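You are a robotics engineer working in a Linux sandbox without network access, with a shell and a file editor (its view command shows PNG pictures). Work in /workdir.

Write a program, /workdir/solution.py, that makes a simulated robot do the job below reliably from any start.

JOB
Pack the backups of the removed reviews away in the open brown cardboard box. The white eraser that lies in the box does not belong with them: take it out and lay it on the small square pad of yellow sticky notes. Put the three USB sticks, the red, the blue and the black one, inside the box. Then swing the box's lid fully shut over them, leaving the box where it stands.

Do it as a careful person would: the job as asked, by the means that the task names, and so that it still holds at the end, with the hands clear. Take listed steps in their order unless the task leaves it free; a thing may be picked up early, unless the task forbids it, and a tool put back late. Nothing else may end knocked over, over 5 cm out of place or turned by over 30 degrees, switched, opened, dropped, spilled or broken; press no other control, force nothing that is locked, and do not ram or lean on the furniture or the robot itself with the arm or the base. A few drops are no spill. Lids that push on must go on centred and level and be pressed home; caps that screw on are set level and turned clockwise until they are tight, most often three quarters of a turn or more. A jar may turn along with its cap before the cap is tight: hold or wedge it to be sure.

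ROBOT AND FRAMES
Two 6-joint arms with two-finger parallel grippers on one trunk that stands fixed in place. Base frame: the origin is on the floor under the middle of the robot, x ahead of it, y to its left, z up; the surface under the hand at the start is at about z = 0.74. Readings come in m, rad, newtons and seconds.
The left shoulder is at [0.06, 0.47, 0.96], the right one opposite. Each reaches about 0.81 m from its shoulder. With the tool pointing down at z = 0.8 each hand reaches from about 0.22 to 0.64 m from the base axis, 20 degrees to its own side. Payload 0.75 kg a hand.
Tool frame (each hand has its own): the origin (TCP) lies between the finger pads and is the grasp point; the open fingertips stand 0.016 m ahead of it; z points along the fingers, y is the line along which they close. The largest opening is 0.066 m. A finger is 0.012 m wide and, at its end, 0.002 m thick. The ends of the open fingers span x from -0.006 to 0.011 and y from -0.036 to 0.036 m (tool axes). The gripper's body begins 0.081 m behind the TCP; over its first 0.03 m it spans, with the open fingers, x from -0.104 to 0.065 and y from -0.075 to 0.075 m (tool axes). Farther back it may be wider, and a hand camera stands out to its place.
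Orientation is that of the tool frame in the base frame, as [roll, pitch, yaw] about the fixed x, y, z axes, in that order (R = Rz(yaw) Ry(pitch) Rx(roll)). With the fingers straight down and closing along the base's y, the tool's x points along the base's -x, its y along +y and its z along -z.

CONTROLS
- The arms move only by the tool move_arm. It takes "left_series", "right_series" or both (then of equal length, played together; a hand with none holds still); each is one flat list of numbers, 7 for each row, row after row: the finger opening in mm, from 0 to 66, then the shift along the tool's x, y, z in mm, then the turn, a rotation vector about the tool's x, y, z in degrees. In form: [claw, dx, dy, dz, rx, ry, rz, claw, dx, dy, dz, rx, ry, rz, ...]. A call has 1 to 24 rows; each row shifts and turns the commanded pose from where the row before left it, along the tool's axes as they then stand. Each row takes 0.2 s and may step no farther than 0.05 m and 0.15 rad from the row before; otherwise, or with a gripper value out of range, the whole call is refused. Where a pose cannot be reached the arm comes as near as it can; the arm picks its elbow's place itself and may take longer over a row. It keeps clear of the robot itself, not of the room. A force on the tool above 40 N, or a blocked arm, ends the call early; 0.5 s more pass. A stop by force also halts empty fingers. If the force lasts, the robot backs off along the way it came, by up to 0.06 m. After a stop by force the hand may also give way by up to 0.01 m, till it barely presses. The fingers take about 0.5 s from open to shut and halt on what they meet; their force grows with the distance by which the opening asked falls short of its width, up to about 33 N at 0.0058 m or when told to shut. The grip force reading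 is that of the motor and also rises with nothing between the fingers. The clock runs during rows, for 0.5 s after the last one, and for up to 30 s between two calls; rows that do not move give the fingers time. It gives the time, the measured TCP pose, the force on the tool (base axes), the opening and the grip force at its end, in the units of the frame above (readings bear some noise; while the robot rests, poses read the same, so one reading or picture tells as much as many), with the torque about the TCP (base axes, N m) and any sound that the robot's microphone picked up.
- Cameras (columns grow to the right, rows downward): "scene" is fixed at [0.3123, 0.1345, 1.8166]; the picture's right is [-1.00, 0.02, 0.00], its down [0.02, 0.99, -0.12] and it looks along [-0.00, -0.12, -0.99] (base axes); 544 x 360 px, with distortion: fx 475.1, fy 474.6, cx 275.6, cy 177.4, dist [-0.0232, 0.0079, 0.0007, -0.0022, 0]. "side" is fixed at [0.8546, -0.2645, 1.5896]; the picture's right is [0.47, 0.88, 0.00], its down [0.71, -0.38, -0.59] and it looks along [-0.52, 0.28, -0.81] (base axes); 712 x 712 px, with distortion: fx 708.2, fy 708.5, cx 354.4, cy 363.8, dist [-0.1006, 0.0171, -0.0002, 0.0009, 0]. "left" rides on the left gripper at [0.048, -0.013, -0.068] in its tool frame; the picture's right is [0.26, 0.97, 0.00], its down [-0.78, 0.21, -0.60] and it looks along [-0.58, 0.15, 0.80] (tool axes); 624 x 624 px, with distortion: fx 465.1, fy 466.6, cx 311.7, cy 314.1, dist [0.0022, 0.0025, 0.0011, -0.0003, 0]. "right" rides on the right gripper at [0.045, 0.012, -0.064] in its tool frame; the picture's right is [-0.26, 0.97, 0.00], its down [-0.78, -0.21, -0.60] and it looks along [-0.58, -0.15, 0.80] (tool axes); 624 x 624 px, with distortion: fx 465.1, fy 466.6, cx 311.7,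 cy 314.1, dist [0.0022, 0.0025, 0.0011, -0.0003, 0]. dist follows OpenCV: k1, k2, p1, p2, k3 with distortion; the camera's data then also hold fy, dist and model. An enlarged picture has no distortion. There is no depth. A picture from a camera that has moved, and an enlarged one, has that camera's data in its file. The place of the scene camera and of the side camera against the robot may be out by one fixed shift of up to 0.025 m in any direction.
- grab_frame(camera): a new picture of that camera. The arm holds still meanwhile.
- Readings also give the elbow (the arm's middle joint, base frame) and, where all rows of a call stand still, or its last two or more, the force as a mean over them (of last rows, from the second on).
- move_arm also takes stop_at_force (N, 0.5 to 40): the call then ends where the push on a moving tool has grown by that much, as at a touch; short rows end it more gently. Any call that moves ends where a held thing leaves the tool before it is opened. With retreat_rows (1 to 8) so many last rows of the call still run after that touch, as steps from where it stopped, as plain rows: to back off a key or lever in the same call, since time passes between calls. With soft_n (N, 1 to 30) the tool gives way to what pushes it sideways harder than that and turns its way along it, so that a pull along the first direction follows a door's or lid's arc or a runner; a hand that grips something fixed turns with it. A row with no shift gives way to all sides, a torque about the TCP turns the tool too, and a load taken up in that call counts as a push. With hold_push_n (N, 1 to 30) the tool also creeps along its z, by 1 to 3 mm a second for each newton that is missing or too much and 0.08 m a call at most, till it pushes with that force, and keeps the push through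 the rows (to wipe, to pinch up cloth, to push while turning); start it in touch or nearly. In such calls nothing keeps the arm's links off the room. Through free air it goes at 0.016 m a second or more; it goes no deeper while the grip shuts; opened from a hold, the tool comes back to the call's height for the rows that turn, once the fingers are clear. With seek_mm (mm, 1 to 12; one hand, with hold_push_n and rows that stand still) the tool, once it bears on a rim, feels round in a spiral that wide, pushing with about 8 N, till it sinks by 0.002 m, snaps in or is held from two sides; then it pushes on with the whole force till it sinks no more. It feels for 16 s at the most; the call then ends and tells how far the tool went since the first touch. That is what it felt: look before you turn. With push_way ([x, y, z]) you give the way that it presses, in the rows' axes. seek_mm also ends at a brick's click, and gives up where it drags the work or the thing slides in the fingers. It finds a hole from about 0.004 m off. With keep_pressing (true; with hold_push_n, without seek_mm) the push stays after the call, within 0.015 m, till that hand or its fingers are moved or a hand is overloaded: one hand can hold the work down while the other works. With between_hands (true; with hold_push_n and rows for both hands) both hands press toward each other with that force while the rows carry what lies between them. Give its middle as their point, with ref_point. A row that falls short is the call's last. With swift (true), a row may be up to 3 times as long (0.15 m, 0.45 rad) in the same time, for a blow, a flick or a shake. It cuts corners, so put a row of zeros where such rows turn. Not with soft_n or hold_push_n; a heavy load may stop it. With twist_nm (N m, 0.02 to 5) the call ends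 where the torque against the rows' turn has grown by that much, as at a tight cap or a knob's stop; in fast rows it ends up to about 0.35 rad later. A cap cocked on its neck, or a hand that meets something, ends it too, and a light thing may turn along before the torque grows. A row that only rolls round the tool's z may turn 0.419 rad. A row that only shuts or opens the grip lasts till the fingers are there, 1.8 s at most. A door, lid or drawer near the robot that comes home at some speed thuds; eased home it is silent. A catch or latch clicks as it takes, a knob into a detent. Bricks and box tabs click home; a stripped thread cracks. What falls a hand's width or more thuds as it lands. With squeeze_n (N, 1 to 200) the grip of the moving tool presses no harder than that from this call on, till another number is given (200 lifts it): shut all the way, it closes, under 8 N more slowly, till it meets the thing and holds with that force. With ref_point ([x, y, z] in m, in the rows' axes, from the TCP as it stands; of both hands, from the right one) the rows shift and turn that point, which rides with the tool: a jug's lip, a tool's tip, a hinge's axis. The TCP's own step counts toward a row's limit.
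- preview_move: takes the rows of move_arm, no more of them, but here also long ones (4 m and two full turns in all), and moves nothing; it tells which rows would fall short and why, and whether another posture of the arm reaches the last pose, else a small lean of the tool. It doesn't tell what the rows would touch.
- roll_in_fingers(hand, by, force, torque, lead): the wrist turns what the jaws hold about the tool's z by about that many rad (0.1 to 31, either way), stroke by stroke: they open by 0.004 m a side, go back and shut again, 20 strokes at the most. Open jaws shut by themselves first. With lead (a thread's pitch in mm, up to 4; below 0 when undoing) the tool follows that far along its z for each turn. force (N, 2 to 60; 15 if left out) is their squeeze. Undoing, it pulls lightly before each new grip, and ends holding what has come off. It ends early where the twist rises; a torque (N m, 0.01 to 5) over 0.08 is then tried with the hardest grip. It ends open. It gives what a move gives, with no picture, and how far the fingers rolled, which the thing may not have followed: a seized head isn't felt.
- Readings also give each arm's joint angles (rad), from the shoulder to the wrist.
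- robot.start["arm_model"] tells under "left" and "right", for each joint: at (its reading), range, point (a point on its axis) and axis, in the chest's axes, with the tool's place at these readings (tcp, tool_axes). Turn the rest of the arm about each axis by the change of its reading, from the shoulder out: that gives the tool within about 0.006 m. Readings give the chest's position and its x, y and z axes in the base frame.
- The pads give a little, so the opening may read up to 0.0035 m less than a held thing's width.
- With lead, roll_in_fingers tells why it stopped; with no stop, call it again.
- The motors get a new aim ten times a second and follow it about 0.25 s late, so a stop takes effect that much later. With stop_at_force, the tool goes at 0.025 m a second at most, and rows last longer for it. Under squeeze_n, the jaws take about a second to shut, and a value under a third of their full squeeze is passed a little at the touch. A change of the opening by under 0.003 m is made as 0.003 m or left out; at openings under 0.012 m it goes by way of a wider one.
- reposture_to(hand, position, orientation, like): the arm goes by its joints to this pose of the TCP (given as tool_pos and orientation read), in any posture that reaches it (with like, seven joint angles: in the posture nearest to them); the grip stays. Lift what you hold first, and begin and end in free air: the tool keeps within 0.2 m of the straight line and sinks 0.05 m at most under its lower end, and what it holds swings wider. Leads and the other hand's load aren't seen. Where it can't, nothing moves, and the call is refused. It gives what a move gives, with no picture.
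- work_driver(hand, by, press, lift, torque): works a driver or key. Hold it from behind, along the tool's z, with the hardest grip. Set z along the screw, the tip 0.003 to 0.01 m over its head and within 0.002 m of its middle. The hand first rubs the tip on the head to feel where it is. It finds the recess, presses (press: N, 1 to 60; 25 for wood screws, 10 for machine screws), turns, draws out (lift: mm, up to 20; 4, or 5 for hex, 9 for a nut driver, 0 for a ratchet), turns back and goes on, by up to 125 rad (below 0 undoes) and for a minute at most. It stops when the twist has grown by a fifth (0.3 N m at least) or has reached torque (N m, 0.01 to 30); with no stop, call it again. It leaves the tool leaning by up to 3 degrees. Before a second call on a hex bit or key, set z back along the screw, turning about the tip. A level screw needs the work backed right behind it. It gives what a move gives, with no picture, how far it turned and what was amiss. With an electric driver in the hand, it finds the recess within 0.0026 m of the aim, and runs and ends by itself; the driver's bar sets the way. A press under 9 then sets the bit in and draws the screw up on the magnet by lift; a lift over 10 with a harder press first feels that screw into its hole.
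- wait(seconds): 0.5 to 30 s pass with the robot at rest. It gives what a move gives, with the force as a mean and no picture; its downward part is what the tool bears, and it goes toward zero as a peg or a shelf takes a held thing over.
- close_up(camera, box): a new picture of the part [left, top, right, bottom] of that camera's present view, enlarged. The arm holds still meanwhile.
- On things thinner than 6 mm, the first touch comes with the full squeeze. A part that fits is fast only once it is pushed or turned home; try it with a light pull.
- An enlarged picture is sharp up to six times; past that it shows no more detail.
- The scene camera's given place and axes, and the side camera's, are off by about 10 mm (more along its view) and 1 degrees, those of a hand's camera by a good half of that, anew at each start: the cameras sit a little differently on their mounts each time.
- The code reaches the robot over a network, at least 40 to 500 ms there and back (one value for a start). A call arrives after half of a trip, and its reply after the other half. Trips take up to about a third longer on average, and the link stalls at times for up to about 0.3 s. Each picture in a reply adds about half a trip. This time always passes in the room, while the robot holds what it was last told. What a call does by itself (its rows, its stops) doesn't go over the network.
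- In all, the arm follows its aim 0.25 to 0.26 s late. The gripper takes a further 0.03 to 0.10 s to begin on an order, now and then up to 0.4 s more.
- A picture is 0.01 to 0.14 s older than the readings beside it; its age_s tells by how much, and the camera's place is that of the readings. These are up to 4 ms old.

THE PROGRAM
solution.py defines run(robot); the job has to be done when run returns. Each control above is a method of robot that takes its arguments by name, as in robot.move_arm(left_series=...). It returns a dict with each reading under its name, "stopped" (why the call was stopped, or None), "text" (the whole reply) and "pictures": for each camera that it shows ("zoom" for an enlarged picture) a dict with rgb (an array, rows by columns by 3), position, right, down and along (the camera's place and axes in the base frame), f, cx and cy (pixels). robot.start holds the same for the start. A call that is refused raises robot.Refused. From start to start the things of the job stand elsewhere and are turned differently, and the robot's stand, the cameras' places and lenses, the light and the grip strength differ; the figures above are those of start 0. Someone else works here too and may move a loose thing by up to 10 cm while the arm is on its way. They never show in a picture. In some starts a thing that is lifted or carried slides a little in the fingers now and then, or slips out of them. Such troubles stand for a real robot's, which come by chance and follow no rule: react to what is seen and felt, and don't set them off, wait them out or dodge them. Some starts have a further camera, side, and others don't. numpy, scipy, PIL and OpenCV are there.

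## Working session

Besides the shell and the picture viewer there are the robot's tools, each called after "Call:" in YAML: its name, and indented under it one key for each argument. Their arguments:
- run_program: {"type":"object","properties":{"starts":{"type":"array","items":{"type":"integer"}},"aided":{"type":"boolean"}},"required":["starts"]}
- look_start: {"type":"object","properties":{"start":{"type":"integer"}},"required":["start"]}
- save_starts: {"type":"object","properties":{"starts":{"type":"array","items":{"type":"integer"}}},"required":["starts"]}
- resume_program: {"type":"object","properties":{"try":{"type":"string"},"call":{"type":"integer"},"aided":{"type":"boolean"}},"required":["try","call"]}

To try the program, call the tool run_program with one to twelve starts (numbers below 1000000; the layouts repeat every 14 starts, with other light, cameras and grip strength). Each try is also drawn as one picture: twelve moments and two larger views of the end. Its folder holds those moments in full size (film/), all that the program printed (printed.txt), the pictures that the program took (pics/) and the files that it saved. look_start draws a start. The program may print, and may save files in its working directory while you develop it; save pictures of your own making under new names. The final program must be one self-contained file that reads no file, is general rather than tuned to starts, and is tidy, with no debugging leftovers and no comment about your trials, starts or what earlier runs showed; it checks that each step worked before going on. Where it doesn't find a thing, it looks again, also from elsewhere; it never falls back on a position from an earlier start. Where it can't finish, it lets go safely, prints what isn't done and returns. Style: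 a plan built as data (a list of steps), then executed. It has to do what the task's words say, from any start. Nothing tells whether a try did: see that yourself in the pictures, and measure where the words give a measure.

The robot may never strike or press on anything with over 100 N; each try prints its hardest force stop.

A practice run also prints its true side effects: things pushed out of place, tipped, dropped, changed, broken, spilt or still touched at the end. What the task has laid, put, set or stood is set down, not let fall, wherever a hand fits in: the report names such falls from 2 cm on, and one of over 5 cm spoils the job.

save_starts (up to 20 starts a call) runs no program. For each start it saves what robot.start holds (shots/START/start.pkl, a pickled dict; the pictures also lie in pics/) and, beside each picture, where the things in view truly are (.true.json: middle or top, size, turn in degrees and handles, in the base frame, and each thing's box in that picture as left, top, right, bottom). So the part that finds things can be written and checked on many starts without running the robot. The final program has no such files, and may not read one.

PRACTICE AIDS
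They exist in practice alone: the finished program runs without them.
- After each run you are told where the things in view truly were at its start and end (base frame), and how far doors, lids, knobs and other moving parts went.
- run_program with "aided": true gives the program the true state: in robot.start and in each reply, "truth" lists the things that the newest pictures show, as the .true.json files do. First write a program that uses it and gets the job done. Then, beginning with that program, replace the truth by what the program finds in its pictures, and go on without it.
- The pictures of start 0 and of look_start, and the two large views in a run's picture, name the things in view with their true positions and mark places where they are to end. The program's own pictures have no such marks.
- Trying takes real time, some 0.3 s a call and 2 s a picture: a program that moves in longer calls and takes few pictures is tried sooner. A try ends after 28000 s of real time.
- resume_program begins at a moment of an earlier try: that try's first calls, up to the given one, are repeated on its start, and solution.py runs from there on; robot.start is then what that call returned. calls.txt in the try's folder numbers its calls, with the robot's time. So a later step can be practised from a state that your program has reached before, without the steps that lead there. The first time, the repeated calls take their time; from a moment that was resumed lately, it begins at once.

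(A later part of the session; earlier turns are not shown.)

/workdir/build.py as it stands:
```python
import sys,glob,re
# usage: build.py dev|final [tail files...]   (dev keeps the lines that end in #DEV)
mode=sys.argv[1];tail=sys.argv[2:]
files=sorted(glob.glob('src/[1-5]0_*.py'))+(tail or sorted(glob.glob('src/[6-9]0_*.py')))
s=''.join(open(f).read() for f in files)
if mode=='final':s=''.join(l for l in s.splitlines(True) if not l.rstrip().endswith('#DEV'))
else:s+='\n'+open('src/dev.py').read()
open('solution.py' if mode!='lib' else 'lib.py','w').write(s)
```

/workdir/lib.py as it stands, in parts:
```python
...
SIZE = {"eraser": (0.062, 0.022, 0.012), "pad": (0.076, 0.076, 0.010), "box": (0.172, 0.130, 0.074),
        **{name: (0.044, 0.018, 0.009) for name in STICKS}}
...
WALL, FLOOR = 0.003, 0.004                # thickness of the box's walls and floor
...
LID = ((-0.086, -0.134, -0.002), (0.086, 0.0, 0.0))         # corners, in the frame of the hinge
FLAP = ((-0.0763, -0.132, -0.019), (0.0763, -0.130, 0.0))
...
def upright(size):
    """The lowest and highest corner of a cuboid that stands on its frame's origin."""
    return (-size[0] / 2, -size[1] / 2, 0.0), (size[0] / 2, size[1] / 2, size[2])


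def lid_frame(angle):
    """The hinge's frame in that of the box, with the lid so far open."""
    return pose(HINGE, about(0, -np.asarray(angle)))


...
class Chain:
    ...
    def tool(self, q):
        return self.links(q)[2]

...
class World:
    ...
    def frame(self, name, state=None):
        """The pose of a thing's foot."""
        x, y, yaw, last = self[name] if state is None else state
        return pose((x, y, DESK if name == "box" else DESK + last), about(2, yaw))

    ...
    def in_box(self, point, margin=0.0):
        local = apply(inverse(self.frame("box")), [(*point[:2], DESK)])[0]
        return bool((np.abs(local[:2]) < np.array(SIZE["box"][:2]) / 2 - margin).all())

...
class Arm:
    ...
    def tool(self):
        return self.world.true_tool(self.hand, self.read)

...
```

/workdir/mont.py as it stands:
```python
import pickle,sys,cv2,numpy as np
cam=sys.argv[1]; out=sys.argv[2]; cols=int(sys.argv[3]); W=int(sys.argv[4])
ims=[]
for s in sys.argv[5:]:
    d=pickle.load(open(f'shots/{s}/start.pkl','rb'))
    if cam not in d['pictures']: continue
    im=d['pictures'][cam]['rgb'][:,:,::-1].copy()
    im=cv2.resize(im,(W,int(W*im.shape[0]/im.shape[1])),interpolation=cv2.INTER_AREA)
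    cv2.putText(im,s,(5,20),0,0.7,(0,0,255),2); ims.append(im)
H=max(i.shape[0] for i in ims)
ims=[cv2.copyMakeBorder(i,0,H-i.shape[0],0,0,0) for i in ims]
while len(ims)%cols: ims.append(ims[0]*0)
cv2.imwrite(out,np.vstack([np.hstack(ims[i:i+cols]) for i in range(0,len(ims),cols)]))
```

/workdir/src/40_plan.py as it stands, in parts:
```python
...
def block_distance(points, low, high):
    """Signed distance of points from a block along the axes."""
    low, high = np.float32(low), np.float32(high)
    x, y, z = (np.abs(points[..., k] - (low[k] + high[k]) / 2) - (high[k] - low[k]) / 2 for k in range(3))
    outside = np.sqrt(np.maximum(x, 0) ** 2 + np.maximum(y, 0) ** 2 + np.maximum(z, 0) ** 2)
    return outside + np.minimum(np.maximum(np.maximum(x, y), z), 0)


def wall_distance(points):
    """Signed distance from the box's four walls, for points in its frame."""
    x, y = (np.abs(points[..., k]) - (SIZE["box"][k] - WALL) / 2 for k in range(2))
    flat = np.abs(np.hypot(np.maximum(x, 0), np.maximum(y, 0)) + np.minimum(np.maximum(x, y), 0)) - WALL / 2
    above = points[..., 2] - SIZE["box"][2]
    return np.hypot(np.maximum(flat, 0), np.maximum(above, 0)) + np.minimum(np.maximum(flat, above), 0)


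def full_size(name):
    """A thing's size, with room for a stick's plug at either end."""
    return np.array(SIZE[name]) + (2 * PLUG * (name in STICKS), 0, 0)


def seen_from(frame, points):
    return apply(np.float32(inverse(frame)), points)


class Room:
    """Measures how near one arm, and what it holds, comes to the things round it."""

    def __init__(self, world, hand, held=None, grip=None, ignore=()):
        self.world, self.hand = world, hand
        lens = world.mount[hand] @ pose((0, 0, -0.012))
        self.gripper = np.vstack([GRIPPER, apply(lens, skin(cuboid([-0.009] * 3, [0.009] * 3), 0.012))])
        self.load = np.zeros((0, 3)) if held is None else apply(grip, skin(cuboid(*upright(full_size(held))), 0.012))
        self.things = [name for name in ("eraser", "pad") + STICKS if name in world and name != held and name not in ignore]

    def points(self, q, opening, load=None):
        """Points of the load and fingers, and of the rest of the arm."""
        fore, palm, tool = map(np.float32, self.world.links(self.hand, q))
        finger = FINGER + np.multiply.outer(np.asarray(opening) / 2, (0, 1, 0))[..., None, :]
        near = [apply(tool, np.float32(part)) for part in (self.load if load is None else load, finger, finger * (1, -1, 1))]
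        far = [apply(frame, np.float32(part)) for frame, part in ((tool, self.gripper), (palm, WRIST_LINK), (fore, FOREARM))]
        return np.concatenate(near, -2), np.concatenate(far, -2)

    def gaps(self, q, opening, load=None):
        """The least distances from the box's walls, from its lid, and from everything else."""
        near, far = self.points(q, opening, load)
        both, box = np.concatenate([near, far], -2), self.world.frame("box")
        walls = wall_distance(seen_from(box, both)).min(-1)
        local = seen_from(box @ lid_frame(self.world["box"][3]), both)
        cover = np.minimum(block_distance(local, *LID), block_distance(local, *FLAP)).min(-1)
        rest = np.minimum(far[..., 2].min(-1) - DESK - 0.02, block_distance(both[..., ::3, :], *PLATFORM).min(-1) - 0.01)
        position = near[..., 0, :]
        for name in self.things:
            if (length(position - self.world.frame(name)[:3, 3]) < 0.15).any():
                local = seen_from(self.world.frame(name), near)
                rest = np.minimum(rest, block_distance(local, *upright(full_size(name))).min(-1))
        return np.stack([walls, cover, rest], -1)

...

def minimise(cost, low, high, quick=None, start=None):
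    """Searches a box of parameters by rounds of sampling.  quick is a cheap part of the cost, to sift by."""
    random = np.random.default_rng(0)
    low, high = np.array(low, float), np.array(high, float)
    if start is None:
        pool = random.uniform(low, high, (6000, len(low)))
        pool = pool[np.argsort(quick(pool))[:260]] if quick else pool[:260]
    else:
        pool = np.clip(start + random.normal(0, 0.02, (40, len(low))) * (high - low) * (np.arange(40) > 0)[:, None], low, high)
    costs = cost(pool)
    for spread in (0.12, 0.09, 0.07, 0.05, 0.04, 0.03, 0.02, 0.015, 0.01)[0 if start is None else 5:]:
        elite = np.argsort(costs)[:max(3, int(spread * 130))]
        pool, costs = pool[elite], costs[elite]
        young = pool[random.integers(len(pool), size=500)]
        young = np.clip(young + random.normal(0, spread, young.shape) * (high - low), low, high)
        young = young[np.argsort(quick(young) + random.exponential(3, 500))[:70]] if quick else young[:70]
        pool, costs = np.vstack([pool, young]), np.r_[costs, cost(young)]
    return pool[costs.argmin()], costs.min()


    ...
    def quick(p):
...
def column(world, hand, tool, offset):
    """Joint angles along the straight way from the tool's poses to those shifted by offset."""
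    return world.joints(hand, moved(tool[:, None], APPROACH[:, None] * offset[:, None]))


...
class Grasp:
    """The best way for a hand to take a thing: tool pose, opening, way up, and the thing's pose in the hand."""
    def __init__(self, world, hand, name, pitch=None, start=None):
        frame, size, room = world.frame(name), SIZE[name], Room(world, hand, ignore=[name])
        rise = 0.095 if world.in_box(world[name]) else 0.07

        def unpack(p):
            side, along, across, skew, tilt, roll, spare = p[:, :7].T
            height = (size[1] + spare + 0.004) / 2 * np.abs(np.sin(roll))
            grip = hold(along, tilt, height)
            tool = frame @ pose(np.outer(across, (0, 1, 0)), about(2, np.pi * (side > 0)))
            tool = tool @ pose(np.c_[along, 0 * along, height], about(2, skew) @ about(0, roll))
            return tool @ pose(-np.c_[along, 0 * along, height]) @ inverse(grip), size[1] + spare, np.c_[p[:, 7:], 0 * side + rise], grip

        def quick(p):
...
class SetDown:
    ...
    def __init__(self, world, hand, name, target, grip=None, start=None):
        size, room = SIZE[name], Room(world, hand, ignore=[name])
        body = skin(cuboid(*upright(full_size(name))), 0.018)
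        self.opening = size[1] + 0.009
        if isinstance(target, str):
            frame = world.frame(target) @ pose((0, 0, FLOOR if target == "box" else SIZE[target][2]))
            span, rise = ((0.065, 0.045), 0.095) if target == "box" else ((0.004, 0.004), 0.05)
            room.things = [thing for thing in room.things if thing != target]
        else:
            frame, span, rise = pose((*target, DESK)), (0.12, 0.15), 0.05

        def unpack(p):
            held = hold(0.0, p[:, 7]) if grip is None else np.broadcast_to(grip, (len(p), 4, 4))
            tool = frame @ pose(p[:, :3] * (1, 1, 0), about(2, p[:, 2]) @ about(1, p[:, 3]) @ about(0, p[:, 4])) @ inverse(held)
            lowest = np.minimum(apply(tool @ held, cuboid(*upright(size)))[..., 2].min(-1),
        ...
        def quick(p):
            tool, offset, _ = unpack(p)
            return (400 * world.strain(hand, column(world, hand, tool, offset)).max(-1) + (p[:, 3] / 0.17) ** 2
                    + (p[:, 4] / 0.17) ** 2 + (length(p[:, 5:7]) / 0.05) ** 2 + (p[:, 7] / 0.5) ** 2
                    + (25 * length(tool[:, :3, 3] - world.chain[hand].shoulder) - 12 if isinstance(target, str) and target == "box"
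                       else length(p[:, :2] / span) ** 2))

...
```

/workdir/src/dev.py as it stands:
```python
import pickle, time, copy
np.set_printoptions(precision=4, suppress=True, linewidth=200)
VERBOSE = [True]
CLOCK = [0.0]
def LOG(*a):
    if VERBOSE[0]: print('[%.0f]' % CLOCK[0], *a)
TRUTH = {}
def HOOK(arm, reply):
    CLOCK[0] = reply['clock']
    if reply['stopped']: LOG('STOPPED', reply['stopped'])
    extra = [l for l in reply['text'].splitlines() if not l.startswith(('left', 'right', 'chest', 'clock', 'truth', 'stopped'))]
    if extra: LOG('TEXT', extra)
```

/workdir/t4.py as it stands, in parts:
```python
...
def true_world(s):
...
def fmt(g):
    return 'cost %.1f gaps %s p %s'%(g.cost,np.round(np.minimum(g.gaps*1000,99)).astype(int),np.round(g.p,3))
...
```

```bash
cd /workdir && python3 - <<'E'
s=open('/workdir/src/40_plan.py').read()
a=s.index('def wall_distance');b=s.index('def full_size')
s=s[:a]+'''def wall_distance(points, inside):
    """Signed distance from the box's walls for points in its frame; beyond the walls all counts as solid."""
    if not inside:
        return block_distance(points, *upright(SIZE["box"]))
    flat = np.minimum(*(SIZE["box"][k] / 2 - WALL - np.abs(points[..., k]) for k in range(2)))
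    above = points[..., 2] - SIZE["box"][2]
    return np.hypot(np.maximum(flat, 0), np.maximum(above, 0)) + np.minimum(np.maximum(flat, above), 0)


'''+s[b:]
s=s.replace('''    def __init__(self, world, hand, held=None, grip=None, ignore=()):
        self.world, self.hand = world, hand
''','''    def __init__(self, world, hand, held=None, grip=None, ignore=(), inside=None):
        self.world, self.hand, self.inside = world, hand, inside
        self.lid = np.array(LID)
        if inside is not None:
            self.lid[int(inside), 2] = 0.03 if inside else -0.03
''')
s=s.replace('wall_distance(seen_from(box, both))','wall_distance(seen_from(box, both), self.inside)')
s=s.replace('np.minimum(block_distance(local, *LID), block_distance(local, *FLAP))','np.minimum(block_distance(local, *self.lid), block_distance(local, *FLAP))')
s=s.replace('''        frame, size, room = world.frame(name), SIZE[name], Room(world, hand, ignore=[name])
        rise = 0.095 if world.in_box(world[name]) else 0.07
''','''        frame, size = world.frame(name), SIZE[name]
        room = Room(world, hand, ignore=[name], inside=world.in_box(world[name]))
        rise = 0.095 if room.inside else 0.07
''')
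s=s.replace('''        size, room = SIZE[name], Room(world, hand, ignore=[name])
''','''        size, room = SIZE[name], Room(world, hand, ignore=[name], inside=target == "box")
''')
s=s.replace('((0.065, 0.045), 0.095)','((0.055, 0.035), 0.095)')
s=s.replace('if isinstance(target, str) and target == "box"','if room.inside')
s=s.replace('''        pool = pool[np.argsort(quick(pool))[:260]] if quick else pool[:260]''','''        pool = pool[np.argsort(quick(pool) + random.uniform(0, 40, 6000))[:500]]''')
s=s.replace('''random.exponential(3, 500))[:70]] if quick else young[:70]''','''random.uniform(0, 100 * spread, 500))[:120]]''')
s=s.replace('def minimise(cost, low, high, quick=None, start=None)','def minimise(cost, low, high, quick, start=None)')
s=s.replace('elite = np.argsort(costs)[:max(3, int(spread * 130))]','elite = np.argsort(costs)[:max(3, int(spread * 200))]')
open('/workdir/src/40_plan.py','w').write(s)
E
python3 build.py lib /dev/null && python3 t4.py $(seq 14 27) | grep -v "^lid"
```

```text
202 418 130 206
== 14 [ 0.399   0.054  -1.5708  1.8326]
eraser left 1.4s ideal 0.1 pitch 0.04
    G cost 10.1 gaps [ 7  8 62] p [-0.114  0.001 -0.    -0.269 -0.025  0.124  0.016 -0.011 -0.011]
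    S cost 0.1 gaps [69 60 52] p [-0.    -0.    -0.828 -0.    -0.003  0.001  0.001  0.   ]
red stick left 1.6s ideal 3.1 pitch 0.10
    G cost 1.1 gaps [42 36 28] p [-0.029 -0.001  0.     0.01   0.102 -0.017  0.03   0.     0.002]
    S cost 3.0 gaps [19 22 61] p [-0.023 -0.002 -1.561  0.032  0.001 -0.003 -0.004  0.   ]
blue stick right 1.4s ideal 6.2 pitch 0.12
    G cost 1.0 gaps [70 99 34] p [-0.927  0.002  0.     0.11   0.113 -0.02   0.03   0.001 -0.001]
    S cost 9.5 gaps [ 9 12 15] p [ 0.036 -0.002 -3.113 -0.175 -0.142 -0.019  0.01   0.   ]
black stick right 1.5s ideal 16.0 pitch 0.16
    G cost 0.7 gaps [99 99 67] p [ 0.469  0.     0.    -0.005  0.14   0.006  0.03   0.003 -0.001]
    S cost 15.6 gaps [ 9  9 -1] p [ 0.023 -0.001 -0.038 -0.004  0.125 -0.006  0.002  0.   ]
== 15 [0.46   0.007  2.9496 1.8326]
eraser left 1.2s ideal 0.0 pitch 0.00
    G cost 10.4 gaps [ 6  7 67] p [ 0.694 -0.002  0.    -0.277  0.01  -0.13   0.019  0.017  0.009]
    S cost 0.0 gaps [99 99 74] p [ 0.    -0.     1.37   0.001 -0.006  0.    -0.     0.   ]
red stick left 1.4s ideal 4.9 pitch 0.16
    G cost 0.9 gaps [33 99 60] p [ 0.159  0.001  0.     0.001  0.156 -0.012  0.03  -0.006 -0.001]
    S cost 4.8 gaps [16 27 70] p [ 0.025 -0.001 -1.574  0.025  0.003 -0.003  0.009  0.   ]
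blue stick right 1.3s ideal 23.6 pitch -0.28
    G cost 3.4 gaps [32 16 23] p [-0.429 -0.001 -0.001 -0.159 -0.232  0.086  0.03   0.003 -0.013]
    S cost 28.3 gaps [ 4  1 -2] p [ 0.02  -0.018 -1.866 -0.059 -0.109 -0.012 -0.017  0.   ]
black stick right 1.4s ideal 28.4 pitch -0.12
    G cost 3.9 gaps [40 12 50] p [-0.81  -0.001 -0.001  0.004 -0.227  0.114  0.03  -0.005 -0.018]
    S cost 29.9 gaps [ 4  1 -4] p [ 0.018 -0.009 -2.057 -0.06  -0.057  0.034 -0.008  0.   ]
== 16 [0.427  0.039  1.4661 1.8326]
eraser left 1.3s ideal 0.2 pitch 0.08
    G cost 10.1 gaps [ 7  8 66] p [ 0.734 -0.004  0.    -0.27   0.043 -0.138  0.015  0.013 -0.009]
    S cost 0.2 gaps [38 61 65] p [ 0.    -0.    -2.151  0.024 -0.005  0.001 -0.001  0.   ]
red stick left 1.3s ideal 4.2 pitch 0.06
    G cost 0.6 gaps [99 99 50] p [-0.732 -0.     0.    -0.008  0.055  0.005  0.03   0.    -0.001]
    S cost 4.2 gaps [18 19 69] p [ 0.021 -0.006 -1.541  0.013 -0.014  0.001  0.001  0.   ]
blue stick right 1.4s ideal 12.8 pitch 0.23
    G cost 0.9 gaps [52 60 65] p [-0.586 -0.    -0.     0.008  0.185 -0.002  0.03   0.002  0.001]
    S cost 12.7 gaps [5 7 7] p [-0.031 -0.016 -3.142  0.037  0.007  0.006  0.018  0.   ]
black stick right 1.4s ideal 16.1 pitch 0.25
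    G cost 0.8 gaps [99 99 58] p [ 0.431 -0.001 -0.    -0.007  0.214 -0.004  0.03   0.     0.001]
    S cost 17.1 gaps [5 6 0] p [-0.033 -0.017  3.142 -0.001  0.026  0.008  0.011  0.   ]
== 17 [0.413  0.051  1.6406 1.8326]
eraser left 1.3s ideal 0.0 pitch 0.00
    G cost 10.3 gaps [ 7  7 67] p [ 0.84   0.002  0.    -0.269  0.047 -0.115  0.016  0.011  0.006]
    S cost 0.0 gaps [98 99 75] p [-0.    -0.    -0.247  0.003 -0.001  0.001 -0.     0.   ]
red stick left 1.3s ideal 3.6 pitch 0.11
    G cost 0.8 gaps [97 85 33] p [ 0.15  -0.     0.    -0.01   0.088  0.005  0.03   0.    -0.001]
    S cost 3.5 gaps [20 20 71] p [ 0.022 -0.001 -1.565  0.042  0.017 -0.004  0.003  0.   ]
blue stick right 1.3s ideal 15.4 pitch 0.32
    G cost 0.9 gaps [65 59 52] p [ 0.364 -0.     0.     0.002  0.286 -0.002  0.03   0.002 -0.003]
    S cost 15.6 gaps [4 5 8] p [-0.03  -0.023 -3.142 -0.033  0.096  0.014 -0.009  0.   ]
black stick right 1.4s ideal 22.1 pitch 0.25
    G cost 0.8 gaps [99 99 61] p [-0.182  0.001  0.     0.05   0.215 -0.012  0.03   0.    -0.001]
    S cost 22.7 gaps [ 5  4 -2] p [-0.029 -0.023 -3.142  0.023  0.107  0.01  -0.012  0.   ]
== 18 [0.47   0.008  1.9897 1.8326]
eraser left 1.3s ideal 0.0 pitch 0.01
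    G cost 11.2 gaps [ 5  8 66] p [-0.798 -0.003  0.    -0.286  0.103  0.118  0.016  0.008  0.011]
    S cost 0.0 gaps [80 99 78] p [-0.     0.     2.958  0.001 -0.005  0.    -0.     0.   ]
red stick left 1.4s ideal 9.0 pitch -0.24
    G cost 1.3 gaps [99 95 18] p [ 0.953 -0.002 -0.     0.005 -0.291 -0.017  0.03  -0.001 -0.003]
    S cost 8.7 gaps [ 9 10 63] p [ 0.038 -0.005 -3.142  0.158 -0.098 -0.001 -0.011  0.   ]
blue stick right 1.5s ideal 23.1 pitch -0.52
    G cost 1.6 gaps [62 40 32] p [-0.989  0.001 -0.    -0.    -0.441 -0.016  0.03  -0.012  0.004]
    S cost 32.9 gaps [ 0 -1 11] p [-0.025 -0.025 -1.536  0.083  0.169 -0.016  0.016  0.   ]
black stick right 1.4s ideal 37.0 pitch -0.13
    G cost 1.6 gaps [34 20 52] p [ 0.295 -0.002 -0.     0.003 -0.165  0.019  0.03  -0.007 -0.008]
    S cost 43.2 gaps [ 0  0 -3] p [-0.02  -0.024 -1.044 -0.224  0.023 -0.012  0.03   0.   ]
== 19 [0.44   0.038  0.3491 1.8326]
eraser left 1.3s ideal 0.0 pitch 0.01
    G cost 29.7 gaps [ 3 -1 59] p [ 0.178  0.021 -0.003 -0.221  0.264  0.047  0.02  -0.006 -0.004]
    S cost 0.0 gaps [99 99 66] p [ 0.    -0.     2.3    0.003 -0.002 -0.    -0.001  0.   ]
red stick left 1.5s ideal 5.0 pitch 0.05
    G cost 5.8 gaps [99 99  8] p [ 0.678  0.004  0.003 -0.307  0.257  0.081  0.03   0.008  0.002]
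    S cost 6.6 gaps [18 17 74] p [-0.022  0.008 -1.07  -0.243  0.008 -0.007 -0.008  0.   ]
blue stick right 1.4s ideal 14.6 pitch -0.14
    G cost 2.2 gaps [15 92 54] p [-0.323 -0.     0.    -0.017 -0.118 -0.05   0.024  0.005 -0.002]
    S cost 14.4 gaps [7 9 1] p [-0.036 -0.012 -3.142  0.239 -0.03   0.028 -0.004  0.   ]
black stick right 1.4s ideal 18.3 pitch 0.16
    G cost 0.7 gaps [99 99 67] p [ 0.918  0.001 -0.     0.005  0.149  0.003  0.03  -0.001 -0.001]
    S cost 18.6 gaps [ 6 33 -3] p [-0.017 -0.009 -1.58   0.037  0.147 -0.005  0.009  0.   ]
== 20 [0.444  0.008  2.0071 1.8326]
eraser left 1.4s ideal 0.1 pitch 0.03
    G cost 10.1 gaps [ 7  8 63] p [-0.93   0.     0.    -0.275 -0.006  0.128  0.015  0.014 -0.   ]
    S cost 0.0 gaps [62 97 73] p [ 0.    -0.    -0.964  0.005  0.002 -0.004  0.001  0.   ]
red stick left 1.4s ideal 7.7 pitch -0.14
    G cost 0.7 gaps [82 97 47] p [-0.105  0.     0.    -0.006 -0.103  0.005  0.03   0.003 -0.002]
    S cost 5.9 gaps [15 17 68] p [ 0.02  -0.01  -1.587  0.106 -0.091 -0.005 -0.008  0.   ]
blue stick right 1.4s ideal 14.5 pitch -0.25
    G cost 1.3 gaps [68 65 17] p [-0.554  0.003  0.    -0.001 -0.199 -0.013  0.03  -0.002 -0.001]
    S cost 15.5 gaps [ 7  2 14] p [-0.027 -0.018 -2.074 -0.083  0.122 -0.005  0.001  0.   ]
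black stick right 1.3s ideal 23.2 pitch -0.26
    G cost 0.8 gaps [99 99 47] p [ 0.486  0.    -0.     0.008 -0.225 -0.008  0.03  -0.002 -0.001]
    S cost 23.1 gaps [ 4  3 -1] p [-0.01  -0.023 -0.849 -0.138  0.057  0.009 -0.019  0.   ]
== 21 [ 0.33   -0.016   2.4609  1.8326]
eraser left 1.2s ideal 0.0 pitch 0.01
    G cost 10.1 gaps [ 7  8 34] p [ 0.516 -0.001  0.    -0.263  0.033 -0.127  0.014  0.001  0.014]
    S cost 0.0 gaps [89 99 75] p [-0.     0.     2.942 -0.003  0.     0.001 -0.001  0.   ]
red stick left 1.4s ideal 3.6 pitch 0.11
    G cost 0.6 gaps [94 99 66] p [ 0.982 -0.     0.    -0.001  0.1    0.003  0.03  -0.    -0.001]
    S cost 3.5 gaps [17 21 48] p [ 0.026 -0.006 -1.565 -0.002  0.019 -0.001  0.006  0.   ]
blue stick right 1.4s ideal 3.7 pitch 0.08
    G cost 0.9 gaps [50 43 59] p [-0.088  0.001 -0.     0.004  0.089  0.002  0.03   0.001 -0.009]
    S cost 3.7 gaps [19 23 19] p [-0.023  0.    -1.575  0.06  -0.01   0.007  0.002  0.   ]
black stick right 1.3s ideal 8.7 pitch 0.12
    G cost 0.7 gaps [92 60 46] p [-0.072  0.002 -0.    -0.001  0.114 -0.001  0.03  -0.001  0.002]
    S cost 9.0 gaps [17 18  0] p [ 0.025  0.006 -1.835  0.     0.012  0.009 -0.011  0.   ]
== 22 [ 0.446   0.092  -1.5533  1.8326]
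eraser left 1.2s ideal 0.2 pitch 0.06
    G cost 10.6 gaps [ 6  8 65] p [ 0.168  0.002 -0.    -0.188  0.115 -0.116  0.011 -0.012  0.002]
    S cost 0.1 gaps [58 52 79] p [-0.    -0.     2.974  0.011  0.005  0.005  0.001  0.   ]
red stick left 1.4s ideal 3.1 pitch 0.10
    G cost 0.7 gaps [99 99 48] p [ 0.664 -0.001 -0.     0.004  0.067 -0.01   0.03  -0.002  0.001]
    S cost 3.2 gaps [18 20 71] p [-0.023 -0.005 -1.549  0.03  -0.025 -0.001  0.003  0.   ]
blue stick right 1.3s ideal 31.8 pitch -0.58
    G cost 2.2 gaps [41 33 29] p [ 0.906  0.001 -0.    -0.058 -0.492 -0.041  0.029 -0.002 -0.003]
    S cost 33.8 gaps [-3 26 23] p [ 0.023 -0.025  1.748  0.152  0.272  0.005  0.003  0.   ]
black stick right 1.4s ideal 35.3 pitch 0.10
    G cost 0.6 gaps [97 99 65] p [-0.617 -0.001 -0.     0.     0.079  0.002  0.03   0.    -0.001]
    S cost 39.4 gaps [-4 27  7] p [ 0.045 -0.008 -3.142 -0.369 -0.221 -0.007  0.01   0.   ]
== 23 [ 0.392   0.036  -0.0698  1.8326]
eraser left 1.3s ideal 0.0 pitch 0.00
    G cost 11.5 gaps [ 6  6 54] p [-0.886 -0.002  0.    -0.232 -0.186  0.101  0.017  0.011 -0.008]
    S cost 0.0 gaps [99 99 62] p [ 0.    -0.     1.138  0.002  0.001  0.001 -0.001  0.   ]
red stick left 1.3s ideal 3.6 pitch 0.13
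    G cost 0.9 gaps [72 41 67] p [-0.925  0.001 -0.     0.006  0.122 -0.008  0.03   0.008  0.007]
    S cost 3.5 gaps [19 21 71] p [-0.024  0.003 -1.523  0.032 -0.016 -0.004 -0.001  0.   ]
blue stick right 1.3s ideal 7.8 pitch 0.17
    G cost 1.4 gaps [24 99 44] p [-0.556 -0.    -0.    -0.08   0.213  0.014  0.03  -0.003  0.002]
    S cost 6.1 gaps [14 30 12] p [ 0.02  -0.004 -1.578 -0.031  0.092  0.004  0.001  0.   ]
black stick right 1.3s ideal 10.0 pitch 0.20
    G cost 0.7 gaps [99 99 67] p [ 0.8    0.     0.    -0.009  0.169 -0.003  0.03   0.002 -0.002]
    S cost 9.8 gaps [17 24  0] p [-0.022  0.001 -1.586  0.    -0.003  0.018  0.002  0.   ]
== 24 [ 0.437   0.091  -0.3665  1.8326]
eraser left 1.2s ideal 0.0 pitch 0.03
    G cost 11.4 gaps [ 6  6 58] p [-0.85   0.003  0.    -0.249 -0.104  0.114  0.02  -0.004 -0.   ]
    S cost 0.1 gaps [88 62 68] p [-0.     0.    -1.246  0.01   0.     0.001  0.002  0.   ]
red stick left 1.2s ideal 3.1 pitch 0.11
    G cost 1.0 gaps [60 51 23] p [ 0.981  0.001  0.    -0.025  0.122  0.008  0.03   0.001  0.006]
    S cost 3.1 gaps [18 23 71] p [-0.024  0.001 -1.562  0.042 -0.004 -0.002 -0.008  0.   ]
blue stick right 1.3s ideal 53.4 pitch -0.01
    G cost 0.7 gaps [99 99 31] p [-0.35   0.    -0.     0.009 -0.     0.001  0.03   0.002 -0.004]
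    S cost 55.3 gaps [-7 43  0] p [-0.036 -0.031  1.544 -0.35  -0.123 -0.017  0.009  0.   ]
black stick right 1.3s ideal 55.5 pitch -0.03
    G cost 0.6 gaps [99 99 59] p [ 0.928 -0.     0.    -0.004 -0.022 -0.004  0.03  -0.001 -0.001]
    S cost 58.9 gaps [-7 32 -3] p [-0.044 -0.027  1.603 -0.338 -0.094 -0.035  0.037  0.   ]
== 25 [ 0.429   0.016  -1.7453  1.8326]
eraser left 1.1s ideal 0.2 pitch 0.07
    G cost 11.0 gaps [ 5  7 64] p [ 0.666  0.001  0.001 -0.261  0.146 -0.126  0.018 -0.011  0.012]
    S cost 0.1 gaps [57 55 80] p [ 0.     0.    -1.315 -0.001  0.01   0.002  0.003  0.   ]
red stick left 1.3s ideal 4.3 pitch 0.18
    G cost 0.8 gaps [68 99 42] p [ 0.989 -0.    -0.     0.003  0.165  0.     0.03  -0.002  0.002]
    S cost 4.1 gaps [17 25 71] p [-0.026 -0.003 -1.568 -0.013 -0.014  0.002 -0.001  0.   ]
blue stick right 1.3s ideal 5.1 pitch 0.12
    G cost 2.3 gaps [30 18 60] p [-0.028  0.004 -0.     0.026  0.22   0.04   0.03   0.003 -0.007]
    S cost 5.0 gaps [16 26 21] p [ 0.024  0.003 -1.598 -0.051 -0.023  0.004  0.009  0.   ]
black stick right 1.4s ideal 10.5 pitch 0.18
    G cost 0.7 gaps [99 99 67] p [-0.28   0.    -0.    -0.003  0.161 -0.002  0.03   0.002 -0.001]
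    S cost 10.5 gaps [15 20  0] p [ 0.021 -0.001 -1.534 -0.    -0.033  0.014  0.002  0.   ]
== 26 [0.443  0.114  0.1571 1.8326]
eraser left 1.2s ideal 0.1 pitch 0.04
    G cost 10.5 gaps [ 6  7 62] p [-0.125  0.003  0.    -0.264 -0.031  0.119  0.018  0.016 -0.009]
    S cost 0.1 gaps [83 54 72] p [-0.     0.     2.964  0.007 -0.002 -0.001  0.002  0.   ]
red stick left 1.2s ideal 3.1 pitch 0.11
    G cost 1.9 gaps [39 21 16] p [-0.183 -0.    -0.    -0.046  0.047 -0.01   0.03  -0.005 -0.   ]
    S cost 3.2 gaps [20 19 71] p [-0.023 -0.004 -1.568  0.04  -0.024 -0.001  0.005  0.   ]
blue stick right 1.3s ideal 65.5 pitch -0.07
    G cost 0.6 gaps [99 99 58] p [-0.156 -0.     0.     0.004 -0.052 -0.001  0.03   0.001  0.001]
    S cost 69.8 gaps [-11  43   1] p [-0.039 -0.035  1.477 -0.32  -0.178 -0.033  0.008  0.   ]
black stick right 1.3s ideal 69.9 pitch -0.63
    G cost 1.8 gaps [99 99 24] p [ 0.868  0.    -0.    -0.005 -0.536 -0.006  0.03   0.001 -0.001]
    S cost 73.4 gaps [-10  40  -3] p [-0.052 -0.006  0.26   0.13   0.298 -0.026  0.002  0.   ]
== 27 [0.355  0.027  3.0892 1.8326]
eraser left 1.2s ideal 0.0 pitch 0.01
    G cost 10.1 gaps [ 8  8 46] p [ 0.544 -0.002  0.    -0.252  0.065 -0.127  0.013  0.017  0.012]
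    S cost 0.0 gaps [99 99 77] p [ 0.    -0.    -2.628 -0.001 -0.006 -0.    -0.     0.   ]
red stick left 1.3s ideal 3.2 pitch 0.07
    G cost 1.2 gaps [29 99 21] p [-0.735  0.001  0.     0.011  0.084 -0.018  0.03  -0.001  0.001]
    S cost 3.1 gaps [19 20 53] p [ 0.017 -0.003 -1.569  0.011 -0.004  0.001  0.002  0.   ]
blue stick right 1.2s ideal 7.3 pitch -0.22
    G cost 10.5 gaps [20  9 59] p [ 0.372  0.015  0.002  0.146  0.178  0.128  0.029  0.014 -0.02 ]
    S cost 8.9 gaps [21 13 10] p [-0.022  0.    -1.318 -0.211 -0.174  0.011  0.001  0.   ]
black stick right 1.2s ideal 11.5 pitch -0.06
    G cost 5.2 gaps [99 63  8] p [-0.051  0.011 -0.001  0.026  0.251  0.059  0.03   0.002 -0.003]
    S cost 11.3 gaps [12 19  1] p [ 0.038  0.004 -2.119 -0.245  0.082 -0.011  0.005  0.   ]
```

```bash
cd /workdir && cat > t5.py <<'E'
from t4 import *
def worst(W,h,g):
    R=Room(W,h,inside=True);q=column(W,h,g.tool[None],g.offset[None])[0];print(np.round(q,2))
    near,far=R.points(q,g.opening);both=np.concatenate([near,far],1)
    loc=seen_from(W.frame('box')@lid_frame(LID_OPEN),both);d=np.minimum(block_distance(loc,*R.lid),block_distance(loc,*FLAP))
    e=np.cumsum([0,2*len(FINGER),len(R.gripper),len(WRIST_LINK),len(FOREARM)])
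    for n,a,b in zip('finger gripper wrist fore'.split(),e,e[1:]):print(n,np.round(d[:,a:b].min(1)*1000))
    k=d[0,e[3]:].argmin();print(FOREARM[k])
W=true_world(19)
for h in HANDS:
    g=Grasp(W,h,'eraser');print(h,fmt(g));worst(W,h,g)
E
python3 t5.py; python3 mont.py scene v/a.png 4 480 $(seq 14 27)
```

```text
left cost 27.0 gaps [ 0  2 59] p [ 0.781  0.018 -0.002  0.33   0.203  0.18   0.028 -0.008 -0.003]
[[-0.91  1.22  0.73  0.28  1.1   1.14]
 [-0.92  1.18  0.73  0.27  1.13  1.14]
 [-0.92  1.13  0.72  0.27  1.2   1.16]
 [-0.93  1.07  0.68  0.26  1.29  1.18]]
finger [13. 17. 25. 36.]
gripper [ 2.  7. 15. 11.]
wrist [53. 54. 51. 65.]
fore [15. 28. 53. 87.]
[ 0.025  -0.016  -0.0743]
right cost 16.3 gaps [ 2  5 25] p [-0.361 -0.006  0.     0.02  -0.576 -0.026  0.008 -0.006 -0.003]
[[ 0.96  1.22  0.82 -0.35  0.58  0.54]
 [ 0.96  1.17  0.84 -0.33  0.61  0.53]
 [ 0.96  1.11  0.85 -0.31  0.66  0.5 ]
 [ 0.96  1.03  0.85 -0.29  0.73  0.47]]
finger [28. 30. 39. 50.]
gripper [ 5. 10. 19. 20.]
wrist [56. 61. 63. 65.]
fore [ 72.  71.  83. 102.]
[-0.025  0.032  0.015]
```

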